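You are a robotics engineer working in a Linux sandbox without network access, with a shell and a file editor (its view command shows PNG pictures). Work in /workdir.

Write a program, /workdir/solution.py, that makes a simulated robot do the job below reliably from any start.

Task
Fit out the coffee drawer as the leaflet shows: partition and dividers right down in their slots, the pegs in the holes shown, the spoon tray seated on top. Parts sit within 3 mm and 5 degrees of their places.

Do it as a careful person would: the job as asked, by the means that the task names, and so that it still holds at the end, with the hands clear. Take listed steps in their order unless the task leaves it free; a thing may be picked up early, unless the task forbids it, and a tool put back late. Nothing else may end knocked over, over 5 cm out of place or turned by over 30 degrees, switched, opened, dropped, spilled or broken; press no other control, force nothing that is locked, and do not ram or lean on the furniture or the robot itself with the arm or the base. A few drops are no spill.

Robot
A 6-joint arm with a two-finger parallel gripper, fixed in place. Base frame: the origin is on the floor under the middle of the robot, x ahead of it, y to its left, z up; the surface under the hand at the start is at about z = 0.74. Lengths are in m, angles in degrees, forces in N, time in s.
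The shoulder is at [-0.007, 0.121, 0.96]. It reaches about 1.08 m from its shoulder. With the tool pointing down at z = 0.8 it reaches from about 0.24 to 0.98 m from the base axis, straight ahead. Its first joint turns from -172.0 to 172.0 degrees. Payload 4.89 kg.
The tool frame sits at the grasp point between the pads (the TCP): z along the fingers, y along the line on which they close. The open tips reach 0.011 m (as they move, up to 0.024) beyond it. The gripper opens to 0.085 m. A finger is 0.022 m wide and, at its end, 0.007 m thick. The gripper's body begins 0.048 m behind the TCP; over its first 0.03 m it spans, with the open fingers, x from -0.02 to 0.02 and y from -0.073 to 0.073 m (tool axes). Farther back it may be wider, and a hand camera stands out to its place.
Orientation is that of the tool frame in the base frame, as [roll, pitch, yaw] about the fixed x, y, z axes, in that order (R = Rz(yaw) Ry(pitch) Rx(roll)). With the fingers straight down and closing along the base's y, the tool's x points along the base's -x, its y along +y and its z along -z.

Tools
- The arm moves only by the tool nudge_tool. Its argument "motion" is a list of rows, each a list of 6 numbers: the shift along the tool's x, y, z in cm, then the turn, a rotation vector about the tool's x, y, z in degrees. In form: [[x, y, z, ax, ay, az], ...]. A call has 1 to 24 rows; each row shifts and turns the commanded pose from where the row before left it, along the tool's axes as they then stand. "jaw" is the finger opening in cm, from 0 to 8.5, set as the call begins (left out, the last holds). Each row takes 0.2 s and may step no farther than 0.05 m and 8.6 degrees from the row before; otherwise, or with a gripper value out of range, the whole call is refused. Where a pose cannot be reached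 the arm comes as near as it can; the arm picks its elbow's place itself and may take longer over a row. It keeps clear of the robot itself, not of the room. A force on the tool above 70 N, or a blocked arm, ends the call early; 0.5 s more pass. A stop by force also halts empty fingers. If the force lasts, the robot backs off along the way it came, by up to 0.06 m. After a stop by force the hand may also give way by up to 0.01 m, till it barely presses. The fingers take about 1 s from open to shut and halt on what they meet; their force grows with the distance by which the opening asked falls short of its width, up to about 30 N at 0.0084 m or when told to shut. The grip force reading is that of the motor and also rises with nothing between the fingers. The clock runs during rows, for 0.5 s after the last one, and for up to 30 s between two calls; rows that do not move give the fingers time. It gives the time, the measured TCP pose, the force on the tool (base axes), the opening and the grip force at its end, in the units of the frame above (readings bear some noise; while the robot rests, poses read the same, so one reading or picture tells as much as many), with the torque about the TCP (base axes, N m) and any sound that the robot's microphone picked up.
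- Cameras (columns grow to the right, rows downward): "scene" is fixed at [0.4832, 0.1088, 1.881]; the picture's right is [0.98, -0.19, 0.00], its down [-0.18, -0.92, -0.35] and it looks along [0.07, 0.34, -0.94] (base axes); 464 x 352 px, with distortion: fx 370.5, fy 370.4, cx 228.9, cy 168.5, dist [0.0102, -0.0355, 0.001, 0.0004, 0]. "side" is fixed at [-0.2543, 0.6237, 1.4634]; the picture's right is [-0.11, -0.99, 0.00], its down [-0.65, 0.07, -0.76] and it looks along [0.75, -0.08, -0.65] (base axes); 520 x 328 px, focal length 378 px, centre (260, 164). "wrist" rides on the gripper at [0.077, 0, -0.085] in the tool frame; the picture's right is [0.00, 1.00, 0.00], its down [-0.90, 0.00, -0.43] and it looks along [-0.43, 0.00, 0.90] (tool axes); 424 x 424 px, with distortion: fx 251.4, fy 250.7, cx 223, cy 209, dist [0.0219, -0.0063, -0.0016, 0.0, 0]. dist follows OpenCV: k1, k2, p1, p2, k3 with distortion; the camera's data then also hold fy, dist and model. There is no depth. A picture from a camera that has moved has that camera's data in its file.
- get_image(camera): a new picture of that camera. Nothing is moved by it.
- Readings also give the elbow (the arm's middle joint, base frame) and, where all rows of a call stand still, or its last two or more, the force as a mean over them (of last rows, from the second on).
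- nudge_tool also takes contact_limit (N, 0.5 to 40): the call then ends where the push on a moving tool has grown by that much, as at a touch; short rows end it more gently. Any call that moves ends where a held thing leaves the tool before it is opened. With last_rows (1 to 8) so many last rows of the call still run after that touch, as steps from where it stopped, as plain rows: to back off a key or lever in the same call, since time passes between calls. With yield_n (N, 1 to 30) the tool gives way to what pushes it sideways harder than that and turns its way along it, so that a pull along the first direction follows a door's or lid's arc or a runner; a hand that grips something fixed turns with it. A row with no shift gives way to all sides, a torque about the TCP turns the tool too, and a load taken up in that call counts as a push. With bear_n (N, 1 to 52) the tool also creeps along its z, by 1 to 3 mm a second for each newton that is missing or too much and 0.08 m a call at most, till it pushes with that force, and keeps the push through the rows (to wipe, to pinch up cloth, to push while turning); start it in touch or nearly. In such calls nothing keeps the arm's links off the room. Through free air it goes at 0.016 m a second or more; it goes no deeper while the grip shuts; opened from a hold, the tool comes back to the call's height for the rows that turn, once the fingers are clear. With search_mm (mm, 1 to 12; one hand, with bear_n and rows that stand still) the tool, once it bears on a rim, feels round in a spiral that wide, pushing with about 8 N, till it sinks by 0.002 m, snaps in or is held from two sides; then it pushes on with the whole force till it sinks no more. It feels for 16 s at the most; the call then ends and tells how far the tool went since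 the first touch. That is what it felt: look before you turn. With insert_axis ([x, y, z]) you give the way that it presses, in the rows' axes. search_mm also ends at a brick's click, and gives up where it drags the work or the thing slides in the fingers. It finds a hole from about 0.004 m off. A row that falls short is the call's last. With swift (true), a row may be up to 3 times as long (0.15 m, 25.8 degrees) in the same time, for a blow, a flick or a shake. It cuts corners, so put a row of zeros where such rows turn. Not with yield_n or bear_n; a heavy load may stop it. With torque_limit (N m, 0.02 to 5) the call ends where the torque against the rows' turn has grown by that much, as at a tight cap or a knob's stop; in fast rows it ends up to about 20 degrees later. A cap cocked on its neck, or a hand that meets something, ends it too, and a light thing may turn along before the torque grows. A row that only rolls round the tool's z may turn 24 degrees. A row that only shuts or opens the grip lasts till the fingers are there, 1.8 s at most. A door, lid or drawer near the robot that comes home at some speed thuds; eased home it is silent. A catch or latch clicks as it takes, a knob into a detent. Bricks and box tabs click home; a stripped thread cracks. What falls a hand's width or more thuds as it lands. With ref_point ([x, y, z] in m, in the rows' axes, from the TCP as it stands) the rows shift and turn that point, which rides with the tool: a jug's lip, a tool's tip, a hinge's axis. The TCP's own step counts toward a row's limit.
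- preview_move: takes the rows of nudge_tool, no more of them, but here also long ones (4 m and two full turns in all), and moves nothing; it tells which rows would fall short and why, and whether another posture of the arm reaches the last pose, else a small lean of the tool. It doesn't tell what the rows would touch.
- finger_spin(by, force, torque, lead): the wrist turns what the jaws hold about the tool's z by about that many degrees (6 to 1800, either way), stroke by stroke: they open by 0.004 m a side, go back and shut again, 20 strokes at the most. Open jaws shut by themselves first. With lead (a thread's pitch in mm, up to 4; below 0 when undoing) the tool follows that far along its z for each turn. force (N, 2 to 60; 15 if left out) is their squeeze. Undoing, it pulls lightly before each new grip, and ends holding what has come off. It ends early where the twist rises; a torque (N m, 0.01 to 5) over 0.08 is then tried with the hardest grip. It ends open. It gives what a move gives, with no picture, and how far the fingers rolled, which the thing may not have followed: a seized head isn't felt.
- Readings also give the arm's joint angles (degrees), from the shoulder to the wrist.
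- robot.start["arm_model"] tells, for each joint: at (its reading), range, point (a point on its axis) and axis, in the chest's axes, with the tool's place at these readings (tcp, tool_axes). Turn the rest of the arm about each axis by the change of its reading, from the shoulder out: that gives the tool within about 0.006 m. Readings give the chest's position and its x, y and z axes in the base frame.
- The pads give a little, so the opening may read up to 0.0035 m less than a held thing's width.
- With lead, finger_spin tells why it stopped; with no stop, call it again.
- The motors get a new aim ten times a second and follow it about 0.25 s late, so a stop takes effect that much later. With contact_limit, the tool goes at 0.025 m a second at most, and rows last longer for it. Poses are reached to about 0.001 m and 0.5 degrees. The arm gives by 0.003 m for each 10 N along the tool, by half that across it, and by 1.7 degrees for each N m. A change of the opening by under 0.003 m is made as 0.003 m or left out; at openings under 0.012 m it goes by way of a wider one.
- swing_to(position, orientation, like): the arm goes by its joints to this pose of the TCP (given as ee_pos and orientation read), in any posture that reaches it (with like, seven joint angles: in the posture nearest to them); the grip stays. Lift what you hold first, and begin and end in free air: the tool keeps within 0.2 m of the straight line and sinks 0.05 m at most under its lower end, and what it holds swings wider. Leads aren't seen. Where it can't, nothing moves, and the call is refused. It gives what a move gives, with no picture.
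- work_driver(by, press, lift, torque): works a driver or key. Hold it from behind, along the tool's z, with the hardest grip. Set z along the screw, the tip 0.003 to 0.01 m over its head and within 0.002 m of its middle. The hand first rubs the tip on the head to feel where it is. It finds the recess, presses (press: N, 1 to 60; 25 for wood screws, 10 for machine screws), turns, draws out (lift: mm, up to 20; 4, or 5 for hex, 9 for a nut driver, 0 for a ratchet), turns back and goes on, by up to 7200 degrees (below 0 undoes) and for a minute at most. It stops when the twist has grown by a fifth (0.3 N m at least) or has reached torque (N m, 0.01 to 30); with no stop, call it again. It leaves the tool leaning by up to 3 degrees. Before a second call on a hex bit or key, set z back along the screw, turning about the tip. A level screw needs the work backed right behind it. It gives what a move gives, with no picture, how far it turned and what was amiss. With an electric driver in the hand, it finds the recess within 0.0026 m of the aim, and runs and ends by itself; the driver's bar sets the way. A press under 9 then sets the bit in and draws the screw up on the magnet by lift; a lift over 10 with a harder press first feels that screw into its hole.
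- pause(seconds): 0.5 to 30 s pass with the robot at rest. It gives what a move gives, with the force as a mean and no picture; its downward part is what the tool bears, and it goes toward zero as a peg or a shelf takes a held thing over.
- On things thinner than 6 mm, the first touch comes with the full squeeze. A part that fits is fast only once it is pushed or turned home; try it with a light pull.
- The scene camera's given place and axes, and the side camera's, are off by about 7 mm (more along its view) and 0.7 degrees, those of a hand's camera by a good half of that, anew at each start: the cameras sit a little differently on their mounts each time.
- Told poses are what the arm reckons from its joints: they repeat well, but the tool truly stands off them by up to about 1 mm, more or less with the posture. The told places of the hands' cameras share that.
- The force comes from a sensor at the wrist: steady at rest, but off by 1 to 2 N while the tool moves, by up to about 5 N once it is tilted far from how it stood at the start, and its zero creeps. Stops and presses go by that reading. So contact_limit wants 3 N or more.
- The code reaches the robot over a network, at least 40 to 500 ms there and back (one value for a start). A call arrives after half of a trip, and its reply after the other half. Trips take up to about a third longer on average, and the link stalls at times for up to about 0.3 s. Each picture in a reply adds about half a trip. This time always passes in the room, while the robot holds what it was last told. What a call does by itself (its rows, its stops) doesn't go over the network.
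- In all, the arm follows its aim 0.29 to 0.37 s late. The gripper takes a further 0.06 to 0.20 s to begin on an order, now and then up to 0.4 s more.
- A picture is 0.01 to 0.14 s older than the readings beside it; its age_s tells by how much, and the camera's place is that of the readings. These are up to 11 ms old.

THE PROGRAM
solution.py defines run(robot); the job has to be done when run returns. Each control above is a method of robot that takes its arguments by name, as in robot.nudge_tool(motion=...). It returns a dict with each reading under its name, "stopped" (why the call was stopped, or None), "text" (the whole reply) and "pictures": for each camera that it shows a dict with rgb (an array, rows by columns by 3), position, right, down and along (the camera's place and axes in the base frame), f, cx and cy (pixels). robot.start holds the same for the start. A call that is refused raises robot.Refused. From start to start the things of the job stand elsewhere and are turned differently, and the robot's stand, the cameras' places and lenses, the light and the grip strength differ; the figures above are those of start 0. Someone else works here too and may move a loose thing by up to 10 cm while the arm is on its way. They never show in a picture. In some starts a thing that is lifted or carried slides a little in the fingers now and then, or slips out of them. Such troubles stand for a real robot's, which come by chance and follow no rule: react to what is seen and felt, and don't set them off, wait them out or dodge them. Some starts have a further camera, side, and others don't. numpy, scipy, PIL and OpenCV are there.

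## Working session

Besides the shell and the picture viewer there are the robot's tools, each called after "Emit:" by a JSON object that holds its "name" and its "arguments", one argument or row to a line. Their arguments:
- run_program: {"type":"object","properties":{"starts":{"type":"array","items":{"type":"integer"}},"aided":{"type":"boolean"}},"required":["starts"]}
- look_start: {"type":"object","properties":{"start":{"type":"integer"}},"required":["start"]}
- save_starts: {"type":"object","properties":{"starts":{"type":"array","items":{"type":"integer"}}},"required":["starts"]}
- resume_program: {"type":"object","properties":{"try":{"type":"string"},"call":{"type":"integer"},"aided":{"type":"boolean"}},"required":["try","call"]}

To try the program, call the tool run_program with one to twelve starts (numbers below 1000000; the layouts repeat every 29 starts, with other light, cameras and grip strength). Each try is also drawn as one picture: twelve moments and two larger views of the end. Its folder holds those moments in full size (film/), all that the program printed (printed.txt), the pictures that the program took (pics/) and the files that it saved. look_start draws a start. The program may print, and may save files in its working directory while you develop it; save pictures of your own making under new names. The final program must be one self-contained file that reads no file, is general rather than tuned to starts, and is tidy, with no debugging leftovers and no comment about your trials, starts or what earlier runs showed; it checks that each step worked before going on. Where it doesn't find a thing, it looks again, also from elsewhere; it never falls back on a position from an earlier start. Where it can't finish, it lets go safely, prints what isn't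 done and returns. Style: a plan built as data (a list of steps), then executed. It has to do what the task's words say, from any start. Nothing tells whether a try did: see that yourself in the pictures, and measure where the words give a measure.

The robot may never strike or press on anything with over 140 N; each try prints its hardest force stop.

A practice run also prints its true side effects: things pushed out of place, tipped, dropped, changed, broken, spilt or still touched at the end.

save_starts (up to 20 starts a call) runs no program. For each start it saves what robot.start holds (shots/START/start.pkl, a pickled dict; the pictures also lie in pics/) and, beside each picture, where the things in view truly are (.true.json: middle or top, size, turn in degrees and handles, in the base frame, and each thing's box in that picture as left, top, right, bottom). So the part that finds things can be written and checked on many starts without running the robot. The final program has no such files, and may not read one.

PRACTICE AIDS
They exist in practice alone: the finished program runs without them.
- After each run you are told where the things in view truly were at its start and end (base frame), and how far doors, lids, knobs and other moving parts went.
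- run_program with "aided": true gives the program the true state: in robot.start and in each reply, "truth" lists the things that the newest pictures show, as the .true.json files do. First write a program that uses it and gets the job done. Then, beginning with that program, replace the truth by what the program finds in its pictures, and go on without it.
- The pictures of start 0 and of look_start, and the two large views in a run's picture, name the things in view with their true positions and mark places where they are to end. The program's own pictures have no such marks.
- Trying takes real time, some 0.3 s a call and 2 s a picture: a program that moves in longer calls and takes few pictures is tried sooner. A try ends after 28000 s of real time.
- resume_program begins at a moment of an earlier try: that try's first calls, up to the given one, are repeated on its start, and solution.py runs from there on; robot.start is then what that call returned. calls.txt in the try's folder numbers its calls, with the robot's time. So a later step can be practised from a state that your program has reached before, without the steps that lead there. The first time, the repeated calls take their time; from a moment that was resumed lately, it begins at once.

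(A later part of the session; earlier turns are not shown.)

```bash
cd /workdir && cat src/40_find.py src/50_cell.py src/55_grasp.py
```

```text
# ------------------------------------------------------------------------------ finding things

HOLE_OUTLINES = [Outline("dark", ring(HOLE_RADIUS, 0, 12) + hole) for hole in HOLES]

RIM_OUTLINES = [Outline("brown", lattice((-0.2845, 0.0995), (-0.117, 0.117), (TABLE_Z, RIM_Z)))]


def dark_spots(view):
    """Where small round dark spots on wood show, taken to lie at the height of the hole board."""
    middle = view.on_plane(view.centre[None], BOARD_Z)[0]
    radius = HOLE_RADIUS * view.focal[0] / norm(middle - view.eye)
    light = cv2.GaussianBlur(np.log(view.levels["light"] + 4), (0, 0), radius / 2)
    reach = int(round(2.7 * radius))
    circle = cv2.circle(np.zeros((2 * reach + 1,) * 2, np.uint8), (reach, reach), reach, 1)
    peaks = (light == cv2.erode(light, np.ones_like(circle))) & (cv2.erode(light, circle) - light > 0.1)
    peaks &= (cv2.blur(view.marks["wood"], circle.shape) > 0.2) & (view.free > 0)
    pixels = np.argwhere(peaks)[:, ::-1].astype(float)
    return view.on_plane(pixels, BOARD_Z) if len(pixels) else np.zeros((0, 3))


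def find_drawer(view, base):
    """The drawer's frame from its grid of holes, or None."""
    spots = dark_spots(view)[:, :2]
    steps = spots[None] - spots[:, None]
    best = (0, None)
    for i, j in np.argwhere(abs(norm(steps, axis=2) - HOLE_PITCH) < 0.005):
        pose = level_pose(*spots[i], 0, np.degrees(np.arctan2(steps[i, j, 1], steps[i, j, 0])))
        if (spots[i] - base[:2]) @ pose[:2, 1] < 0:
            continue
        for radius in (1.6, 3.0, 6.0):
            local = (spots - pose[:2, 3]) @ pose[:2, :2] / HOLE_PITCH
            cells = np.round(local)
            on_grid = (norm(local - cells, axis=1) < 0.22) & (norm(cells, axis=1) < radius)
            if on_grid.sum() < 4:
                break
            pose = level_match(cells[on_grid] * HOLE_PITCH, spots[on_grid])
        else:
            for corner in product(range(-3, 1), range(-5, 1)):
                inside = on_grid & ((cells >= corner) & (cells < np.add(corner, (4, 6)))).all(1)
                count = len(set(map(tuple, cells[inside])))
                if count > best[0]:
                    model = (cells[inside] - corner - (1.5, 2.5)) * HOLE_PITCH
                    best = (count, level_match(model, spots[inside]))
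    return best[1] if best[0] >= 22 else None


def level_match(model, seen):
    """The level pose that lays the plane points of model best onto those seen."""
    a, b = (points @ (1, 1j) for points in (model, seen))
    spin = np.angle(np.vdot(a - a.mean(), b - b.mean()))
    origin = b.mean() - a.mean() * np.exp(1j * spin)
    return level_pose(origin.real, origin.imag, 0, np.degrees(spin))


def calibrate(views, drawers):
    """How the hand camera truly sits, and the drawer's frame, from several views of the holes."""
    edges = []
    for view, drawer in zip(views, drawers):
        walls = placed(WALL_BOXES, drawer)
        own = fit_pose([view], drawer, HOLE_OUTLINES, (0.005, 0.005, 0.01, 2, 2, 2), (3, 2), walls)
        edges.append(find_edges(view, own.pose, HOLE_OUTLINES, 2, walls))
    freedom = np.array([0.004] * 3 + [0.4] * 3 + [0.02, 0.02, 0.002, 1e-6, 1e-6, 3])

    def errors(values):
        change = values * freedom
        mount, drawer = nudged(np.eye(4), change[:6]), nudged(drawers[0], change[6:])
        return np.concatenate([edge_errors(view, drawer, found, view.told @ mount)
                               for view, found in zip(views, edges)])

    values = least_squares(lambda trial: np.r_[errors(trial), trial], np.zeros(12), loss="soft_l1",
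                           f_scale=0.4, diff_step=1e-4).x
    change = values * freedom
    return nudged(np.eye(4), change[:6]), nudged(drawers[0], change[6:]), np.median(abs(errors(values)))


def rack_place(slot):
    return shift(y=(slot - 2.5) * RACK_PITCH, z=RACK_Z + RACK_ORDER[slot].half[2])


def plate_patches(slot):
    """A plate's top edge as it stands in its slot of the rack."""
    kind, (_, y, z) = RACK_ORDER[slot], rack_place(slot)[:3, 3]
    length, top = kind.half[0], round(z + kind.half[2], 4)
    line = np.linspace(-length + 0.003, length - 0.003, 14)
    return [Patch("red" if kind is PARTITION else "ridge", lattice(line, y, top), 1.0),
            Patch("warm", lattice((-length + 0.004, length - 0.004), y, top), 0.2),
            Patch("warm", lattice((-length - 0.006, length + 0.006), y, top), -0.2)]


def rack_patches(slots):
    """The rack as seen from above with plates in these slots."""
    along, across = np.linspace(-0.07, 0.07, 6), np.linspace(-0.095, 0.095, 8)
    around = np.vstack([lattice((-0.13, 0.13), across, 0.752), lattice(along, (-0.135, 0.135), 0.752)])
    return [Patch("warm", lattice(along, across, 0.752), 1.0), Patch("warm", around, -1.0),
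            *(patch for slot in slots for patch in plate_patches(slot))]


def find_racked(views, rack, slot):
    """The plate that stands in this slot of the rack, or None."""
    spot, _ = search(views, plate_patches(slot), rack, (-0.04, 0.04), (-0.01, 0.01), np.arange(-4, 5), 0.002)
    plate = Part(RACK_ORDER[slot], spot @ rack_place(slot))
    fit = refine(views, plate, [], [], (0.003, 0.003, 0, 0, 0, 1.5), (3, 2, 2))
    note("racked", slot, pp(inv(rack @ rack_place(slot)) @ fit.pose), _, fit.support, fit.count)
    return Part(plate.kind, fit.pose) if fit.support > 0.6 else None


def top_outlines(kind):
    """The pieces of a plate's top edge."""
    length, thickness, height = kind.half
    cuts = [-length, *(notch + side for notch in kind.notches for side in (-0.0035, 0.0035)), length]
    return [Outline(kind.colour, lattice(piece, (-thickness, thickness), height))
            for piece in zip(cuts[::2], cuts[1::2])]


def leaflet_patches():
    width, height = SHEET_HALF
    rows, columns = np.linspace(-height + 0.02, 0.06, 5), np.linspace(-width + 0.02, width - 0.02, 9)

    def border(inset):
        return moved(SHEET, np.vstack([lattice(columns, -height + inset, 0),
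                                       lattice((-width + inset, width - inset), rows, 0)])).round(4)

    return [Patch("white", border(0.005), 1.0), Patch("white", border(0.014), 0.5),
            Patch("white", border(-0.006), -1.0), Patch("white", border(-0.02), -0.5)]


def slab_patches(mark, half, z):
    """A flat thing of one colour with other colours round it."""
    length, width = half[:2]
    along, across = np.linspace(-length + 0.004, length - 0.004, 12), np.linspace(-width + 0.004, width - 0.004, 3)
    around = np.vstack([lattice(along, (-width - 0.008, width + 0.008), z),
                        *[lattice((-length - 0.008, length + 0.008), across, z)] * 2])
    return [Patch(mark, lattice(along, across, z), 1.0), Patch(mark, around, -0.4)]


def silhouette(kind):
    """The outlines by which a part is placed in a picture."""
    if kind in RACK_ORDER:
        return top_outlines(kind)
    return [Outline(kind.colour, PEG_OUTLINE if kind is PEG else kind.box.corners)]


def find_block(views, frame, area, boxes):
    """The block that pegs may stand in, or None."""
    marks = {view: {"wood": np.maximum(view.marks["wood"], np.minimum(view.marks["red"], 0))} for view in views}
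    pose, score = search(views, slab_patches("wood", BLOCK.half, 0.76), frame, *area, np.arange(0, 180, 3),
                         boxes=boxes, marks=marks)
    pose[2, 3] = TABLE_Z + BLOCK.half[2]
    return Part(BLOCK, refine(views, Part(BLOCK, pose), [], boxes, reaches=(4, 2, 2)).pose) if score > 0.55 else None


def red_cover(view, parts, grow):
    masks = [view.cover(moved(part.pose, part.outline), grow) for part in parts if part.kind.colour == "red"]
    return np.any(masks + [view.free < 0], axis=0)


def red_marks(view, known):
    """The view's red, with what the known parts cover set to neither red nor not."""
    red = view.marks["red"].copy()
    red[red_cover(view, known, 2) & (red > 0)] = 0
    return {"red": red}


def refine(views, part, others, boxes, freedom=(0.005, 0.005, 0, 0, 0, 5), reaches=(8, 4, 2, 2)):
    """Fits a part to the pictures; freedom is meant along and about level axes."""
    if part.kind is PEG and part.pose[2, 2] > 0.99:
        freedom = (*freedom[:5], 0)
    level = shift(*part.pose[:3, 3])
    outlines = [Outline(each.level, moved(inv(level) @ part.pose, each.corners)) for each in silhouette(part.kind)]
    avoid = {view: red_cover(view, others, 1) for view in views} if part.kind.colour == "red" else None
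    fit = fit_pose(views, level, outlines, freedom, reaches, boxes, avoid)
    return fit._replace(pose=fit.pose @ inv(level) @ part.pose)


def find_tray(views, frame, area, known, boxes):
    marks = {view: red_marks(view, known) for view in views}
    pose, score = search(views, slab_patches("red", TRAY.half, 0.76), frame, *area, np.arange(0, 180, 3),
                         boxes=boxes, marks=marks)
    pose[2, 3] = TABLE_Z + TRAY_FEET + TRAY.half[2]
    fit = refine(views, Part(TRAY, pose), known, boxes)
    return Part(TRAY, fit.pose) if score > 0.6 and fit.support > 0.5 else None


LYING = turn(y=90)


def peg_patches(pose):
    """A peg's body, and the air beyond its ends."""
    body = np.vstack([ring(0.008, z, 4) for z in np.linspace(-0.025, 0.025, 5)])
    return [Patch("red", moved(pose, body).round(4), 1.0)]


def peg_score(views, marks, pose, boxes):
    """The share of a peg's silhouette that shows as red which nothing else explains, less what is not red."""
    points = moved(pose, np.vstack([ring(radius, z, 6) for z in np.linspace(-0.027, 0.027, 7) for radius in (0.005, 0.0095)]))
    seen = np.array([view.sees(points, boxes) for view in views])
    values = np.array([view.read(marks[view]["red"], view.project(points)) for view in views])
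    values = np.where(values < 0, 3 * values, values)
    return (values * seen).sum() / max(seen.sum(), 1.5 * len(points))


def pin_side(views, pose, boxes):
    """Turns a lying peg's pose so that its pin is where the pictures show something pale."""
    def paleness(trial):
        points = moved(trial, ring(0.002, -PEG_BODY / 2 - 0.006, 4))
        values = [view.read(view.levels["pale"], view.project(points))[view.sees(points, boxes)] for view in views]
        return np.mean(np.concatenate(values + [[0]]))

    return max((pose, pose @ turn(x=180)), key=paleness)


def find_pegs(views, frame, area, known, boxes, count):
    """Up to count pegs, standing or lying, besides the known parts."""
    blocks = [part.kind.box.at(part.pose) for part in known if part.kind is BLOCK]
    stances = ((shift(z=TABLE_Z + PIN_LENGTH + PEG_BODY / 2), [0]),
               (shift(z=TABLE_Z + PEG_RADIUS) @ LYING, np.arange(0, 180, 10)))
    pegs = []
    while len(pegs) < count:
        marks = {view: red_marks(view, known + pegs) for view in views}
        trials = []
        for stance, yaws in stances:
            spot, _ = search(views, peg_patches(stance), frame, *area, yaws, boxes=boxes, marks=marks)
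            pose = level_pose(*spot[:2, 3], 0, yaw_of(spot)) @ stance
            if len(yaws) == 1 and any(block.distance(pose[:3, 3] * (1, 1, 0) + TABLE_Z * UP) < 0.001 for block in blocks):
                pose[2, 3] = TABLE_Z + BLOCK.size[2] + PEG_BODY / 2
            fit = refine(views, Part(PEG, pose), known + pegs, boxes)
            trials.append((peg_score(views, marks, fit.pose, boxes), fit))
        score, fit = max(trials, key=lambda trial: trial[0])
        if score < 0.35:
            break
        pegs.append(Part(PEG, fit.pose if fit.pose[2, 2] > 0.5 else pin_side(views, fit.pose, boxes)))
    return pegs


# ------------------------------------------------------------------------- moving and looking

CAMERA = np.array([0.077, 0.0, -0.085])
WORK_LAYER = Box.spanning((-2, 2), (-2, 2), (TABLE_Z, 0.812))


class Cell:
    """The arm, its hand camera and what is known to stand round it."""

    def __init__(self, robot):
        self.robot, self.arm, self.kinematics = robot, Arm(robot), Kinematics(robot.start)
        first = View(robot.start["pictures"]["wrist"])
        self.tool_from_camera = inv(first.told) @ self.arm.pose
        self.correction, self.tint = np.eye(4), None
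        self.fixtures = {"unseen": [Box.spanning((-2, 2), (-2, 2), (TABLE_Z, 0.85))]}
        self.parts, self.held = [], None

    def boxes(self, *ignored):
        fixed = [box for name, boxes in self.fixtures.items() if name not in ignored for box in boxes]
        return fixed + [box for part in self.parts if part not in ignored for box in part.boxes]

    def spheres(self, gap=None, held=None):
        spheres, held = hand_spheres(round(self.arm.gap if gap is None else gap, 3)), held or self.held
        if held:
            own = part_spheres(held.kind)
            spheres = np.vstack([spheres, np.c_[moved(held.pose, own[:, :3]), own[:, 3]]])
        return spheres

    def clearance(self, poses, gap=None, ignored=(), held=None):
        return self.kinematics.clearance(poses, self.spheres(gap, held), self.boxes(*ignored))

    def bearing(self, position):
        return self.kinematics.bearing(position)

    def hub(self, bearing):
        """A pose in free air between the robot and the work."""
        x, y = moved(turn(z=bearing), (0.48, 0, 0))[:2] + self.kinematics.base[:2]
        return hand_pose((x, y, 1.03), bearing)

    def route(self, goal, margin):
        """Waypoints of the shortest free way to goal, or None.  Long stretches are flown above the work."""
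        nodes = [self.arm.aim, goal]
        for end in nodes[:2]:
            inward = shift(*moved(turn(z=self.bearing(end[:3, 3])), (-0.04, 0, 0)))
            nodes += [shift(z=rise) @ end for rise in (0.04, 0.08, 0.13, 0.2)]
            nodes += [inward @ shift(z=rise) @ end for rise in (0.05, 0.11)]
            nodes += [shift(z=0.04) @ end @ shift(z=-0.08), self.hub(self.bearing(end[:3, 3]))]
        room, spheres, boxes = self.clearance(nodes), self.spheres(), self.boxes()
        lengths = np.array([[np.dot(apart(a, b), (1, 0.002)) + 0.05 for b in nodes] for a in nodes])
        lengths[:, room < -0.5] = np.inf

        def free(a, b):
            poses = between(nodes[a], nodes[b], 0.008, 2.5)
            needed = [max(room[end], -0.01) - 0.001 + 0.05 * norm(poses[:, :3, 3] - nodes[end][:3, 3], axis=1)
                      for end in (0, 1)]
            long = norm(nodes[a][:2, 3] - nodes[b][:2, 3]) > 0.09 or apart(nodes[a], nodes[b])[1] > 30
            gaps = self.kinematics.clearance(poses, spheres, boxes + [WORK_LAYER] * int(long))
            return (gaps >= np.minimum(np.minimum(*needed), margin)).all()

        queue, reached = [(0.0, [0])], set()
        while queue:
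            length, path = heapq.heappop(queue)
            if path[-1] in reached or (len(path) > 1 and not free(*path[-2:])):
                continue
            if path[-1] == 1:
                return [nodes[k] for k in path[1:]]
            reached.add(path[-1])
            for k in np.flatnonzero(np.isfinite(lengths[path[-1]])):
                heapq.heappush(queue, (length + lengths[path[-1], k], path + [int(k)]))
        return None

    def glide(self, *goals):
        if not self.arm.glide(*goals):
            raise Trouble(self.arm.reading["stopped"])

    def go(self, goal):
        waypoints = self.route(goal, 0.025) or self.route(goal, 0.003)
        if waypoints is None:
            raise Trouble("no free way")
        self.glide(*waypoints)
        self.arm.retrim()

    def feel(self, goal, limit, step=0.004):
        """Tells whether the tool got to goal without a touch."""
        arrived = self.arm.feel(goal, limit, step)
        if not arrived and "as was asked" not in self.arm.reading["stopped"]:
            raise Trouble(self.arm.reading["stopped"])
        return arrived

    def look(self):
        view = View(self.robot.get_image(camera="wrist")["pictures"]["wrist"], self.tint, self.correction)
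        view.tool = view.told @ self.tool_from_camera
        for box in hand_boxes(self.arm.gap):
            view.free[view.cover(box.at(view.tool).corners, 2)] = 0
        return view

    @staticmethod
    def viewpoint(target, heading, tilt, distance):
        """The tool pose that shows target from this distance, in the open part of the picture."""
        pose = hand_pose((0, 0, 0), heading, tilt)
        return shift(*target - moved(pose, CAMERA + distance * np.array([-0.23, 0, 0.973]))) @ pose

    def look_from(self, poses):
        """Takes a picture from the first of these poses that can be reached; None if there is none."""
        poses = np.array(poses)
        for pose in poses[self.clearance(poses) > 0.015]:
            if self.route(pose, 0.003):
                self.go(pose)
                return self.look()
        return None

    def look_at(self, target, heading, tilt, distance):
        """Looks at a point from as near the wished viewpoint as there is room for."""
        changes = lattice(np.arange(-90, 91, 15), (-10, 0, 10, 20, 30, 40), (0, 0.03, 0.06, 0.1))
        changes = changes[np.argsort(norm(changes / (30, 10, 0.04), axis=1), kind="stable")]
        return self.look_from([self.viewpoint(target, *change + (heading, tilt, distance)) for change in changes])


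# ------------------------------------------------------------------------------ choosing grips

LIFT, LEAST_GAP = 0.03, 0.002

Grip = namedtuple("Grip", "tool width opening cost")
Transfer = namedtuple("Transfer", "part grip turn place score")


def grip_at(tip, tilt, width, play, cost):
    """A grip in a part's frame, with the middle of the finger tips at this point."""
    return Grip(hand_pose(tip, 0, tilt) @ shift(z=-tip_reach(width)), width, width + play, cost)


def peg_grips():
    """Grips across a peg, from its head or its side, and at a pinch from its pin's side or end to end."""
    width, top = 2 * PEG_RADIUS, PEG_BODY / 2
    for tilt, depth, play in product((0, 20, 25, *range(30, 141, 10)), (0.029, 0.020, 0.042), (0.022, 0.009)):
        lean, upright = np.sin(np.radians(tilt)), abs(np.cos(np.radians(tilt)))
        cost = tilt / 10 + abs(depth - 0.029) * 100 + 2 * (play < 0.02)
        for sign in (1, -1)[:1 + (tilt > 0)]:
            yield grip_at((sign * 0.013 * lean, 0, top - depth), sign * tilt, width, play, cost)
            if tilt >= 40:
                yield grip_at((sign * (0.009 - 0.011 * upright), 0, top - depth), sign * tilt, width, play, cost + 0.5)
    for aside, past in product((0, -0.004, 0.004, -0.008, 0.008), (0.009, 0.006)):
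        grip = grip_at((aside, 0, -past), 0, PEG_BODY + PIN_LENGTH, 0.012, 14 + 100 * (abs(aside) - past))
        yield grip._replace(tool=shift(z=-PIN_LENGTH / 2) @ turn(x=90) @ grip.tool)


@cache
def grips_for(kind):
    """The ways to hold a part, least awkward first."""
    (length, _, top), width = kind.half, kind.size[1]
    if kind is PEG:
        grips = peg_grips()
    elif kind in (TRAY, BLOCK):
        grips = [grip_at((along, 0, top - 0.016 + 0.011 * abs(np.sin(np.radians(tilt)))), tilt, width, 0.016,
                         abs(tilt) / 10 + abs(along + 0.016) * 50)
                 for tilt, along in product((0, 15, -15, 25, -25, 35, -35), (-0.016, -0.045, -0.075, 0.04, 0.075))]
    else:
        grips = [grip_at((0.088 - length, 0, top - depth), 0, width, 0.014, -100 * depth) for depth in (0.026, 0.020)]
    return sorted(grips, key=lambda grip: grip.cost)


def approach(tool):
    """Where the hand waits before it closes in on a part."""
    return shift(z=0.012) @ tool @ shift(z=-0.035)


def plan_transfer(cell, part, places):
    """The best way to take a part and set it down at one of these poses, or None."""
    turns, best = part.kind.turns, None

    def merits(tools, grip):
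        gaps = np.full(len(tools), 0.01)
        for gap, poses in ((grip.opening, tools), (grip.width, tools), (grip.opening, approach(tools)),
                           (grip.width, shift(z=LIFT) @ tools)):
            good = gaps > LEAST_GAP
            if good.any():
                gaps[good] = np.minimum(gaps[good], cell.clearance(poses[good], gap, [part]))
        askew = [abs(tool[2, 1]) * 6 + abs(wrapped(yaw_of(tool) + 180 - cell.bearing(tool[:3, 3]))) / 300
                 for tool in tools]
        return np.where(gaps > LEAST_GAP, 400 * gaps - askew, -np.inf)

    for grip in grips_for(part.kind):
        if best and grip.cost > best.grip.cost + min(8 - best.score - best.grip.cost, 3):
            break
        picks = merits(part.pose @ turns @ grip.tool, grip)
        puts = merits(places @ grip.tool, grip) if np.isfinite(picks.max()) else picks
        score = picks.max() + puts.max() - grip.cost
        if np.isfinite(score) and (best is None or score > best.score):
            best = Transfer(part, grip, turns[picks.argmax()], places[puts.argmax()], score)
    return best
```

```bash
cd /workdir && cat src/60_survey.py src/65_hand.py
```

```text
# ------------------------------------------------------------------------ keeping track of things

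# Viewpoints in the drawer's frame: x, y, heading, tilt, distance.
HOLE_VIEWS = ((0, 0, 180, 0, 0.21), (0, 0, 135, 25, 0.22), (0, 0, 90, 0, 0.30), (0, 0, 90, 22, 0.23),
              (0, 0, 45, 25, 0.22), (0, 0, 0, 0, 0.21), (0, 0, 0, -15, 0.28))
RACK_VIEWS = ((-0.47, -0.03, 90, 0, 0.40), (-0.47, 0.0, 150, 10, 0.38))
LOOSE_VIEWS = ((0.25, -0.12, 90, 0, 0.37), (0.27, -0.08, 20, 15, 0.36), (0.27, 0.10, 20, 15, 0.36),
               (0.29, 0.10, 90, 5, 0.37), (0.22, 0.18, 100, 25, 0.35))
RACK_AREA, LOOSE_AREA = ((-0.62, -0.36), (-0.25, 0.22)), ((0.11, 0.50), (-0.34, 0.36))


class Bench:
    """Finds the drawer, the things round it and the parts, and finds parts again that have moved."""

    def __init__(self, cell):
        self.cell, self.drawer, self.rack, self.fitted = cell, None, None, {}

    def loose(self, *kinds):
        return [part for part in self.cell.parts if part.kind in kinds and part not in self.fitted.values()]

    def others(self, part):
        return [other for other in self.cell.parts if other is not part]

    def screens(self, *ignored):
        """What may stand between the camera and a part."""
        parts = [part for part in self.cell.parts if part.kind.colour != "red" and part not in ignored]
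        return placed(WALL_BOXES, self.drawer) + [box for part in parts for box in part.boxes]

    def sweep(self, spots, z=TABLE_Z):
        views = [self.cell.look_at(moved(self.drawer, (x, y, z)), yaw_of(self.drawer) + heading, tilt, distance)
                 for x, y, heading, tilt, distance in spots]
        return [view for view in views if view]

    def survey(self):
        self.locate_drawer()
        self.locate_leaflet()
        self.measure_drawer()
        self.locate_rack(self.sweep(RACK_VIEWS))
        self.locate_loose(self.sweep(LOOSE_VIEWS), self.drawer, LOOSE_AREA)
        del self.cell.fixtures["unseen"]

    def locate_drawer(self):
        """A first idea of the drawer's frame, from the fixed camera or else from the hand's."""
        cell, base = self.cell, self.cell.kinematics.base
        scene = View(cell.robot.start["pictures"]["scene"])
        self.drawer = find_drawer(scene, base)
        aim = cell.bearing(scene.on_plane(scene.centre[None], TABLE_Z)[0])
        for offset in (-45, 45):
            if self.drawer is None:
                cell.go(cell.hub(aim + offset))
                self.drawer = find_drawer(View(cell.robot.get_image(camera="scene")["pictures"]["scene"]), base)
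        for offset in (20, 0, -20, -40, 40):
            if self.drawer is None:
                cell.go(cell.hub(aim + offset) @ turn(y=-20))
                self.drawer = find_drawer(cell.look(), base)
        if self.drawer is None:
            raise Trouble("the drawer is not to be seen")

    def locate_leaflet(self):
        """Until the leaflet is found, all the room behind the drawer counts as taken."""
        self.cell.fixtures["leaflet"] = [Box.spanning((-0.40, 0.17), (0.12, 0.5), (TABLE_Z, 1.1)).at(self.drawer)]
        for heading in (90, 70, 110):
            views = self.sweep([(-0.1, 0.25, heading, 48, 0.45)], SHEET[2, 3])
            leaflet, score = search(views, leaflet_patches(), self.drawer, (-0.25, 0.05), (0.16, 0.38),
                                    np.arange(-20, 25, 2), 0.004)
            note("leaflet", pp(inv(self.drawer) @ leaflet), score)
            if score > 0.4:
                self.cell.fixtures["leaflet"] = placed(LEAFLET_BOXES, leaflet)
                return

    def measure_drawer(self):
        """Finds the drawer's frame exactly, and with it how the hand camera sits."""
        sights = [(view, find_drawer(view, self.cell.kinematics.base)) for view in self.sweep(HOLE_VIEWS, BOARD_Z)]
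        sights = [(view, frame) for view, frame in sights if frame is not None]
        if len(sights) < 4:
            raise Trouble("the drawer's holes are not to be seen")
        middle = np.median([frame[:3, 3] for _, frame in sights], axis=0)
        sights = [(view, frame) for view, frame in sights if norm(frame[:3, 3] - middle) < HOLE_PITCH * 0.6]
        self.cell.correction, drawer, error = calibrate(*zip(*sights))
        note("cal", len(sights), pp(self.cell.correction), pp(drawer), error)
        self.set_drawer(level_pose(*drawer[:2, 3], 0, yaw_of(drawer)))

    def locate_rack(self, views):
        """Finds the rack and the plates that are left in it."""
        cell = self.cell
        cell.tint = views[0].tint
        slots = [slot for slot in range(len(RACK_ORDER)) if PLAN[slot].label not in self.fitted]
        yaws = np.arange(0, 360, 2) if self.rack is None else yaw_of(inv(self.drawer) @ self.rack) + np.arange(-60, 61, 2)
        rack, score = search(views, rack_patches(slots), self.drawer, *RACK_AREA, yaws)
        note("rack", pp(inv(self.drawer) @ rack), score)
        if score < 0.4:
            raise Trouble("the rack is not to be seen")
        self.rack, cell.fixtures["rack"] = rack, [RACK_BOX.at(rack)]
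        for plate in self.loose(*RACK_ORDER):
            cell.parts.remove(plate)
        cell.parts += filter(None, (find_racked(views, rack, slot) for slot in slots))

    def track_drawer(self, views):
        """Follows the drawer if it has crept; tells whether it is still about where it was."""
        boxes = self.screens() + [box for part in self.fitted.values() for box in part.boxes]
        fit = fit_pose(views, self.drawer, HOLE_OUTLINES, (0.003, 0.003, 0, 0, 0, 1), (3, 2, 2), boxes)
        note("track", pp(inv(self.drawer) @ fit.pose), fit.support, fit.count)
        if fit.support > 0.7 and fit.count > 150 and np.dot(apart(self.drawer, fit.pose), (1, 0.003)) > 0.0008:
            self.set_drawer(fit.pose)
        return fit.support > 0.5

    def set_drawer(self, drawer):
        for part in self.fitted.values():
            part.pose = drawer @ inv(self.drawer) @ part.pose
        self.drawer, self.cell.fixtures["drawer"] = drawer, placed(DRAWER_BOXES, drawer)

    def still_there(self, view, part):
        """Where a view shows a part that was known before; None if it has gone."""
        fit = refine([view], part, self.others(part), self.screens(part))
        note("seen", part.kind.name, pp(inv(part.pose) @ fit.pose), fit.support, fit.count)
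        return fit.pose if fit.support > 0.55 and fit.count >= 40 else None

    def missing(self, kind):
        return sum(step.kind is kind for step in PLAN) - sum(part.kind is kind for part in self.cell.parts)

    def locate_loose(self, views, frame, area):
        """Checks the loose parts that these views show, and adds those that are missing."""
        parts = self.cell.parts
        for part in self.loose(BLOCK, TRAY, PEG):
            fit = refine(views, part, self.others(part), self.screens(part))
            if fit.count > 60 and fit.support > 0.5:
                part.pose = fit.pose
            elif sum(view.sees(part.pose[None, :3, 3], self.screens(part))[0] for view in views) > 1:
                parts.remove(part)
        if not self.loose(BLOCK):
            parts += filter(None, [find_block(views, frame, area, self.screens())])
        if self.missing(TRAY):
            parts += filter(None, [find_tray(views, frame, area, parts, self.screens())])
        parts += find_pegs(views, frame, area, parts, self.screens(), self.missing(PEG))
        for part in self.loose(BLOCK, TRAY, PEG):
            note("loose", part.kind.name, pp(inv(self.drawer) @ part.pose))

    def look_round(self, point):
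        bearing = self.cell.bearing(point)
        views = [self.cell.look_at(np.r_[point[:2], BOARD_Z], bearing + heading, tilt, 0.33)
                 for heading, tilt in ((-70, 12), (0, 0), (70, 12))]
        return [view for view in views if view]

    def find_again(self, kind, near):
        """Looks for the missing parts of a kind: near a point first, then all over the table."""
        spots = [near] + [moved(self.drawer, (x, y, 0)) for x, y in
                          ((0.3, -0.15), (0.3, 0.15), (0, 0), (0, -0.27), (-0.25, 0), (-0.3, -0.27), (-0.5, 0))]
        if kind in RACK_ORDER:
            self.locate_rack(self.look_round(self.rack[:3, 3]))
            if self.missing(kind):
                self.look_round(near)
                raise GiveUp(f"a {kind.name} is not to be found")
        for spot in spots:
            if not self.missing(kind):
                return
            views = self.look_round(spot)
            frame, area = shift(*spot[:2]), ((-0.17, 0.17), (-0.17, 0.17))
            self.locate_loose(views, frame, area)
        if self.missing(kind):
            raise GiveUp(f"a {kind.name} is not to be found")


# ------------------------------------------------------------------ taking, holding and leaving


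class Hand:
    """Takes parts, watches how they sit in the fingers, and lets them go."""

    def __init__(self, bench):
        self.bench, self.cell, self.arm = bench, bench.cell, bench.cell.arm
        self.grip = self.origin = self.last_seen = None

    def take(self, transfer):
        cell, arm, part, grip = self.cell, self.arm, transfer.part, transfer.grip
        note("take", part.kind.name, pp(grip.tool), grip.opening, transfer.score)
        self.last_seen = part.pose[:3, 3].copy()
        arm.set_gap(grip.opening)
        tool = self.close_in(part, transfer.turn @ grip.tool)
        if cell.feel(tool, 6, 0.005):
            arm.set_gap(0)
        cell.parts.remove(part)
        if abs(arm.gap - grip.width) > 0.004:
            arm.set_gap(grip.opening)
            cell.glide(approach(tool))
            raise Trouble(f"the fingers missed the {part.kind.name}")
        self.grip, self.origin, cell.held = grip, part.pose @ transfer.turn, Part(part.kind, inv(grip.tool))
        self.slide_to(inv(arm.pose) @ self.origin)
        cell.glide(shift(z=LIFT) @ arm.aim)

    def close_in(self, part, hold):
        """Comes near a part, looking at it first from clear above and then from close by."""
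        cell = self.cell
        near, spheres = approach(part.pose @ hold), cell.spheres()
        rise = RIM_Z - (moved(near, spheres[:, :3])[:, 2] - spheres[:, 3]).min()
        for height in [rise, 0] if rise > 0.012 and cell.clearance(shift(z=rise) @ near)[0] > 0 else [0]:
            cell.go(shift(z=height) @ approach(part.pose @ hold))
            pose = self.bench.still_there(cell.look(), part)
            if pose is None:
                cell.parts.remove(part)
                raise Trouble(f"the {part.kind.name} is not where it was")
            part.pose = pose
            if cell.clearance(pose @ hold, ignored=[part])[0] < 0:
                raise Trouble(f"the {part.kind.name} has moved out of reach")
        return part.pose @ hold

    def slide_to(self, pose):
        """Takes the held part to sit as near this pose in the tool's frame as the pads allow."""
        held = self.cell.held
        change = pose @ inv(held.pose)
        held.pose = shift(change[0, 3], 0, change[2, 3]) @ turn(y=turn_of(change)[1]) @ held.pose

    def check_hold(self):
        """Looks how the part sits in the fingers.  Of a plate the camera tells only how far along it is held."""
        cell, held, view = self.cell, self.cell.held, self.cell.look()
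        avoid = {view: red_cover(view, cell.parts, 1)} if held.kind.colour == "red" else None
        down = view.tool[:3, :3].T @ -UP
        freedom, starts, least = (0.003, 0.002, 0, 0, 0, 1), [held.pose], 0.001
        if held.kind not in RACK_ORDER:
            freedom, least = (0.005, 0.002, 0.006, 0, 5, 1), 0.003
            starts += [shift(*0.007 * down) @ turn(y=angle) @ held.pose for angle in (-8, 0, 8)]
        fits = [fit_pose([view], start, silhouette(held.kind), freedom, (10, 5, 2, 2), carried=True, avoid=avoid)
                for start in starts]
        fit = max(fits, key=lambda fit: fit.merit + 5 * (fit is fits[0]))
        slide = inv(held.pose) @ fit.pose
        note("inhand", pp(slide), fit.support, fit.count)
        note("rim", *[(pp(inv(self.bench.drawer) @ f.pose), round(f.support, 2), f.count) for f in [fit_pose([view], self.bench.drawer, RIM_OUTLINES, (0.003, 0.003, 0, 0, 0, 1), (3, 2, 2), placed(WALL_BOXES[4:], self.bench.drawer))]])
        if fit.support > 0.6 and (np.hypot(*slide[(0, 2), 3]) > least or abs(turn_of(slide)[1]) > 1000 * least + 1):
            self.slide_to(fit.pose)
            note("SLID")

    def tool_for(self, pose):
        """The tool pose that brings the held part to this pose."""
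        return pose @ inv(self.cell.held.pose)

    @property
    def part_pose(self):
        return self.arm.pose @ self.cell.held.pose

    def let_go(self):
        cell, arm = self.cell, self.arm
        part = Part(cell.held.kind, self.part_pose)
        arm.set_gap(self.grip.opening)
        cell.held, self.last_seen = None, part.pose[:3, 3].copy()
        cell.parts.append(part)
        cell.glide(approach(arm.aim))
        return part

    def set_down(self, place):
        """Stands the held part on the table or in the rack, pressing it level."""
        kind = self.cell.held.kind
        self.cell.go(shift(z=LIFT + 0.02) @ self.tool_for(place))
        if kind not in RACK_ORDER:
            self.check_hold()
        self.cell.feel(shift(z=LIFT) @ self.tool_for(place), 10)
        self.cell.feel(shift(z=-0.008) @ self.tool_for(place), 5 if kind is PEG else 10)
        self.let_go().pose = place

    def note_loss(self):
        """Forgets a part that has left the fingers; tells whether one has."""
        cell, arm = self.cell, self.arm
        arm.rest()
        lost = cell.held is not None and abs(arm.gap - self.grip.width) > 0.004
        if lost:
            note("LOST", cell.held.kind.name, pp(inv(self.bench.drawer) @ self.part_pose))
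            self.last_seen, cell.held = self.part_pose[:3, 3], None
        return lost


# -------------------------------------------------------------------------------------- fitting

GIVE = 0.0003

# For each kind: the height above its seat from which it is felt in, the heights at which side loads
# are eased, the push allowed, the height that counts as in, and offsets (mm, along and across the
# fingers' plane) to try while it does not go in.
Fitting = namedtuple("Fitting", "hover stages push home offsets")
SLOTTED = Fitting(0.082, (0.068, 0.063, 0.052, 0.030), 12, 0.003, [(0, 0)])
FITTING = {
    PARTITION: SLOTTED,
    LONG: SLOTTED,
    CROSS: Fitting(0.084, (0.056, 0.043, 0.028, 0.018), 12, 0.003, [(0, 0)]),
    PEG: Fitting(0.020, (0.006,), 7, 0.0065, [(0, 0), (2, 0), (-2, 0), (4, 0), (-4, 0),
                                              *product((0, 2, -2, 4, -4), (1.8, -1.8)), (6, 0), (-6, 0)]),
    TRAY: Fitting(0.018, (0.004,), 9, 0.003, [(0, 0), (2, 0), (-2, 0), (0, 1.5), (0, -1.5), (4, 0), (-4, 0)]),
}


class Fitter:
    """Feels the held part into its place."""

    def __init__(self, hand):
        self.hand, self.cell, self.arm = hand, hand.cell, hand.arm

    def insert(self, place):
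        """Tells whether the part went in; if not, it is left held above its place."""
        hand, cell, kind = self.hand, self.cell, self.cell.held.kind
        for _ in range(3):
            if kind in RACK_ORDER:
                self.level()
            cell.go(shift(z=FITTING[kind].hover + 0.025) @ hand.tool_for(place))
            hand.check_hold()
            if self.feel_in(place):
                return True
            rise = FITTING[kind].hover + 0.04 + (place - hand.part_pose)[2, 3]
            cell.glide(shift(z=rise) @ self.arm.aim)
        return False

    def level(self):
        """Presses the held plate on a flat top of the drawer, so that it sits square and at a known depth."""
        hand, cell, kind = self.hand, self.cell, self.cell.held.kind
        top = level_pose(LANE_X, -0.127, PANEL_Z, 0) if kind is CROSS else level_pose(-0.2815, 0, RIM_Z, 90)
        rest = hand.bench.drawer @ top @ shift(z=kind.half[2])
        cell.go(shift(z=0.045) @ hand.tool_for(rest))
        if cell.feel(shift(z=-0.015) @ hand.tool_for(rest), 10):
            raise Trouble(f"the {kind.name} met nothing")
        note("level", pp(inv(rest) @ hand.part_pose), self.arm.reading["wrist_force"])
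        hand.slide_to(inv(self.arm.pose) @ rest @ shift(x=(inv(rest) @ hand.part_pose)[0, 3]))
        cell.glide(shift(z=LIFT) @ self.arm.aim)

    def feel_in(self, place):
        cell, kind = self.cell, self.cell.held.kind
        fitting, seat = FITTING[kind], self.hand.tool_for(place)
        cell.glide(shift(z=fitting.hover + 0.015) @ seat, shift(z=fitting.hover) @ seat)
        self.arm.rest()
        zero = self.arm.load
        if kind is CROSS:
            seat = self.butt_against_partition(place)
        along = np.cross(seat[:3, 1], UP)
        for offset in np.array(fitting.offsets) / 1000:
            height = self.lower(shift(*offset @ (along, seat[:3, 1])) @ seat, fitting, zero)
            note("lowered", offset * 1000, height * 1000)
            if height < fitting.home and (kind is not PEG or height < 0.0015 or self.is_caught()):
                return True
            cell.glide(shift(z=max(0.004, fitting.hover - 0.005 - height) * (kind not in RACK_ORDER)) @ self.arm.aim)
        return False

    def butt_against_partition(self, place):
        """Dips the divider's end below the partition's top, touches the partition, and levels it there."""
        corner = shift(CROSS.half[0], 0, -CROSS.half[2])

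        def dipped(gap, height, pitch=5):
            return self.hand.tool_for(place @ corner @ shift(-gap, 0, height) @ turn(y=pitch) @ inv(corner))

        self.cell.glide(dipped(0.005, 0.080))
        self.cell.feel(dipped(0.005, 0.064), 4)
        self.cell.feel(dipped(-0.005, 0.064), 3, 0.001)
        gap = -(inv(place @ corner) @ self.hand.part_pose @ corner)[0, 3] + 0.0001
        note("butt", gap * 1000)
        self.cell.feel(dipped(gap + 0.0003, 0.066, 0), 6)
        return self.hand.tool_for(place @ shift(x=-gap))

    def lower(self, seat, fitting, zero):
        """Feels the part down, easing side loads on the way; tells how high it is left."""
        arm, kind = self.arm, self.cell.held.kind
        if norm(arm.aim[:2, 3] - seat[:2, 3]) > 0.0008:
            self.cell.glide(shift(z=arm.aim[2, 3] - seat[2, 3]) @ seat)
        for stage in (*fitting.stages, -0.008):
            arrived = self.cell.feel(shift(z=stage) @ seat, fitting.push)
            load, height = arm.load - zero, arm.pose[2, 3] - seat[2, 3]
            note("  stage", stage, arrived, round(height * 1000, 1), (seat[:3, :3].T @ load[:3]).round(1), (seat[:3, :3].T @ load[3:]).round(2))
            pivoting = abs(load[3:] @ seat[:3, 1]) > 0.22 and load[2] > 2
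            if not arrived or load[2] > fitting.push or (kind in RACK_ORDER and pivoting):
                break
            eased = shift(*seat[:3, 3] + GIVE * load[:3] * (1, 1, 0)) @ turn(z=3 * load[5])
            seat = eased @ shift(*-seat[:3, 3]) @ seat
        return height

    def is_caught(self):
        """Whether the peg, eased off the board, is held from the side as by a hole."""
        start = shift(z=0.002) @ self.arm.aim
        self.cell.glide(start)
        free = self.cell.feel(start @ shift(y=0.005), 3, 0.001)
        self.cell.glide(start)
        note("caught", not free)
        return not free
```

```bash
cd /workdir && cat src/70_job.py; cat off.py sm.py lg.py ih.py mont.py
```

```text
# ------------------------------------------------------------------------------------- the job

ATTEMPTS = 10


class Job:
    """Carries out the plan's steps, checking each."""

    def __init__(self, robot):
        self.cell = Cell(robot)
        self.arm, self.bench = self.cell.arm, Bench(self.cell)
        self.hand = Hand(self.bench)
        self.fitter = Fitter(self.hand)

    def carry_out(self, step):
        for _ in range(ATTEMPTS):
            try:
                if self.attempt(step):
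                    return
            except Trouble as trouble:
                note("TROUBLE", step.label, trouble)
                self.hand.note_loss()
        raise GiveUp(f"the {step.label} would not go in")

    def attempt(self, step):
        bench, hand = self.bench, self.hand
        if self.cell.held:
            self.put_back()
        if bench.missing(step.kind):
            if self.over_drawer(hand.last_seen) and self.inspect(step):
                return True
            bench.find_again(step.kind, hand.last_seen)
        place = bench.drawer @ step.place
        parts = bench.loose(step.kind)
        places = place[None] if step.kind in RACK_ORDER else place @ step.kind.turns
        transfer = self.best_transfer(parts[:1] if step.kind in RACK_ORDER else parts, places)
        if transfer is None:
            self.restage(parts, places)
            return False
        hand.take(transfer)
        if not self.fitter.insert(transfer.place):
            return False
        self.cell.parts.remove(hand.let_go())
        return self.inspect(step)

    def over_drawer(self, point):
        return point is not None and FLOOR_BOX.at(self.bench.drawer).distance(np.r_[point[:2], FLOOR_Z]) < 0.005

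    def best_transfer(self, parts, places):
        """Of parts of one kind, the easiest to bring to one of the places; those standing go first."""
        transfers = []
        for part in sorted(parts, key=lambda part: -round(part.pose[2, 2])):
            if not transfers or part.pose[2, 2] > 0.5:
                transfers += filter(None, [plan_transfer(self.cell, part, places)])
        return max(transfers, key=lambda transfer: transfer.score, default=None)

    def put_back(self):
        """Returns the held part to where it came from, so that it can be taken afresh."""
        note("PUT BACK")
        self.hand.set_down(self.hand.origin)

    # --- making a part easier to take

    def free_places(self, kind):
        """Poses on bare table in front of the drawer in which a part could rest."""
        view, = self.bench.sweep([(0.05, -0.25, 90, 0, 0.4)])
        rest = shift(z=TABLE_Z + PEG_RADIUS) @ LYING if kind is PEG else shift(z=TABLE_Z + TRAY_FEET + kind.half[2])
        margin = np.vstack([ring(radius, TABLE_Z) for radius in np.arange(0.01, max(kind.half) + 0.03, 0.01)])
        for x, y in product((0.1, 0.2, 0.0, -0.1), (-0.24, -0.28)):
            spot = self.bench.drawer @ shift(x, y)
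            pixels = view.project(moved(spot, margin))
            if (view.read(view.marks["warm"], pixels) < 0).mean() > 0.9:
                yield from (spot @ turn(z=yaw) @ rest for yaw in (270, 240, 300, 210, 330, 180, 0))

    def restage(self, parts, places):
        """Moves a part that no grip brings home to open table, from where one does."""
        kind, cell = parts[0].kind, self.cell
        note("restage")
        for spot in self.free_places(kind):
            for part in parts:
                start, part.pose = part.pose, spot
                onward = plan_transfer(cell, part, places)
                part.pose = start
                transfer = onward and plan_transfer(cell, part, spot @ kind.turns)
                if transfer:
                    self.hand.take(transfer)
                    self.hand.set_down(transfer.place)
                    return
                if onward and self.make_room(part, spot @ kind.turns):
                    return
        raise GiveUp(f"no grip reaches the {kind.name}")

    def make_room(self, part, places):
        """Shifts the block a little if that frees a part."""
        for block in self.bench.loose(BLOCK):
            start = block.pose
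            away = np.sign(moved(inv(start), part.pose[:3, 3])[1])
            for along, across in product((0, 0.02, -0.02), (0.015, 0.025)):
                block.pose = goal = start @ shift(along, -away * across)
                spheres = part_spheres(BLOCK)
                fits = all((box.distance(moved(goal, spheres[:, :3])) > 0.005).all() for box in self.cell.boxes(block, part))
                frees = fits and plan_transfer(self.cell, part, places)
                block.pose = start
                transfer = frees and plan_transfer(self.cell, block, goal @ BLOCK.turns)
                if transfer:
                    note("make room", along, across)
                    self.hand.take(transfer._replace(place=goal @ transfer.turn))
                    self.hand.set_down(goal @ transfer.turn)
                    return True
        return False

    # --- checking

    def inspect(self, step):
        """Looks from two sides whether the step's part sits in its place."""
        bench, heading = self.bench, yaw_of(self.bench.drawer)
        target = moved(bench.drawer @ step.place, step.kind.half[2] * UP)
        views = list(filter(None, [self.cell.look_at(target, heading + each, 22, 0.24) for each in (10, 115)]))
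        bench.track_drawer(views)
        part = Part(step.kind, bench.drawer @ step.place)
        fit = refine(views, part, bench.others(part), bench.screens(), (0.002, 0.002, 0.004, 2, 2, 1), (4, 2, 2))
        error = inv(part.pose) @ fit.pose
        note("verify", step.label, pp(error), fit.support, fit.count)
        if fit.support < 0.55 or norm(error[:2, 3]) > 0.0025 or error[2, 3] > 0.0025:
            note("NOT SEATED")
            return False
        self.cell.parts.append(part)
        bench.fitted[step.label] = part
        return True


def run(robot):
    job = Job(robot)
    try:
        job.bench.survey()
        for step in PLAN:
            job.carry_out(step)
    except (Trouble, GiveUp) as trouble:
        print("Stopped:", trouble)
        note("Stopped:", trouble)
    job.cell.go(job.cell.hub(job.cell.bearing(job.arm.pose[:3, 3])))
    left = [step.label for step in PLAN if step.label not in job.bench.fitted]
    print("Not done: " + ", ".join(left) if left else "The drawer is fitted out.")
from core import *
import pickle,glob,time,os
from mont import mont
def pp(T): return f"{(T[:3,3]*1000).round(1).tolist()} {turn_of(T).round(2).tolist()}"
def start_of(run): return pickle.load(open(f'{run}/start.pkl','rb'))
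def load(run,n,tint=None,corr=np.eye(4)):
    p=pickle.load(open(f'{run}/v{n:03d}.pkl','rb')); p['rgb']=cv2.imdecode(p['rgb'],1)
    v=View(p,tint,corr); v.truth=p['truth']; v.n=n; v.raw=p['rgb']; v.gap=p['gap']
    if p['rgb'].shape[0]==424:
        s=start_of(run); f=View(s['pictures']['wrist']); a=Arm(type('R',(),{'start':s}))
        v.tool=v.told@inv(f.told)@a.pose
        for box in hand_boxes(p['gap']): v.free[v.cover(box.at(v.tool).corners,2)]=0
    return v
def nums(run): return [int(f[-7:-4]) for f in sorted(glob.glob(f'{run}/v???.pkl'))]
def wrist_nums(run): return [int(l.split()[0][1:]) for l in open(f'{run}/log.txt') if l.strip().endswith('image wrist')]
def canvas(v,s=2): return cv2.resize(v.raw[...,::-1],None,fx=s,fy=s,interpolation=cv2.INTER_CUBIC)
def dots(im,px,col=(0,255,0),s=2,r=1):
    for p in np.reshape(px,(-1,2)): cv2.circle(im,tuple(np.round(((p+.5)*s-.5)*16).astype(int).tolist()),r*16,col,-1,cv2.LINE_AA,4)
def hull(im,v,pts,col=(0,255,0),s=2):
    h=cv2.convexHull(np.round(((v.project(pts)+.5)*s-.5)*16).astype(np.int32)); cv2.polylines(im,[h],True,col,1,cv2.LINE_AA,4)
import sys,re,glob
# one-screen summary of runs
for run in sys.argv[1:]:
    L=open(run+'/log.txt').read().split('\n'); n=0; out=[]
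    for l in L:
        if l.startswith('#'):
            n=int(l.split()[0][1:])
            if 'STOP' in l and 'as was asked' not in l: out.append(f'#{n} '+l[l.index('STOP'):][:60])
            continue
        s=l.replace(', ',',')
        if l.startswith(('TROUBLE','LOST','SLID','PUT','NOT','Stopped','restage','make','Trace','caught','FOUND','ASTRAY')) or 'Error' in l:
            out.append(f'#{n} '+s[:110]+(' '+prev if l.startswith(('SLID','NOT')) else ''))
        if l.startswith(('inhand','verify')): prev=s
        if l.startswith('take'): kind=l.split('[')[0][5:]
        if l.startswith('lowered') and float(l.split()[-1])>2.5: out.append(f'#{n} {kind}{s[8:-3]}')
        if l.startswith('level'):
            z=float(re.findall(r'-?[\d.]+',l)[2])
            if abs(z)>2: out.append(f'#{n} {kind}level z {z}')
    print('==',run,n,'calls;',open(run+'/printed.txt').read().strip().replace('\n',' | ')[-200:])
    for o in out[:int(__import__('os').environ.get('N',25))]: print('  ',o)
import sys,re
for l in open(sys.argv[1]+'/log.txt'):
    l=l.rstrip()
    if l.startswith('#'):
        if len(sys.argv)>2 and sys.argv[2]=='-': 
            if 'STOP' in l: print(l.split()[0],l[l.index('STOP'):].split('{')[0])
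            continue
        l=re.sub(r'\{"joints allow[^]]*\],? ?','{',l); l=re.sub(r' J=\[[^]]*\]','',l); l=l.replace(', ',',').replace('{}','')
    print(l)
import sys
from off import *
def sights(run):
    L=open(run+'/log.txt').read().split('\n'); n=None
    for l in L:
        if l.endswith('image wrist'): n=int(l.split()[0][1:])
        if l.startswith('take'): take=l
        if l.startswith(('inhand','ref')): yield n,l,take
def held_truth(v):
    return min(((norm(moved(inv(v.tool),t['centre'])),t) for t in v.truth if 'centre' in t),key=lambda x:x[0])[1]
if __name__=='__main__':
  for run in sys.argv[1:]:
    for n,l,take in sights(run):
        v=load(run,n); t=held_truth(v)
        ext=t['foot_top_z'][1]-t['foot_top_z'][0]
        print(run[5:],n,t['name'][:8],(moved(inv(v.tool),t['centre'])*1000).round(1),t.get('tilt'),round(ext*1000),'toolpitch',round(np.degrees(np.arcsin(v.tool[2,0])),1),l.replace(', ',','))
import sys,cv2,numpy as np
def mont(ims,cols,labels=None):
    h=max(i.shape[0] for i in ims); w=max(i.shape[1] for i in ims)
    rows=(len(ims)+cols-1)//cols
    out=np.zeros((rows*h,cols*w,3),np.uint8)
    for k,i in enumerate(ims):
        y,x=k//cols*h,k%cols*w
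        out[y:y+i.shape[0],x:x+i.shape[1]]=i
        if labels: cv2.putText(out,str(labels[k]),(x+4,y+16),0,0.55,(0,255,255),2)
    return out
if __name__=='__main__':
    out=sys.argv[1]; cols=int(sys.argv[2]); s=float(sys.argv[3])
    fs=sys.argv[4:]
    ims=[cv2.resize(cv2.imread(f),None,fx=s,fy=s,interpolation=cv2.INTER_CUBIC if s>1 else cv2.INTER_AREA) for f in fs]
    cv2.imwrite(out,mont(ims,cols,[f.replace('shots/','').replace('/pics/',' ')[-22:-4] for f in fs]))
```

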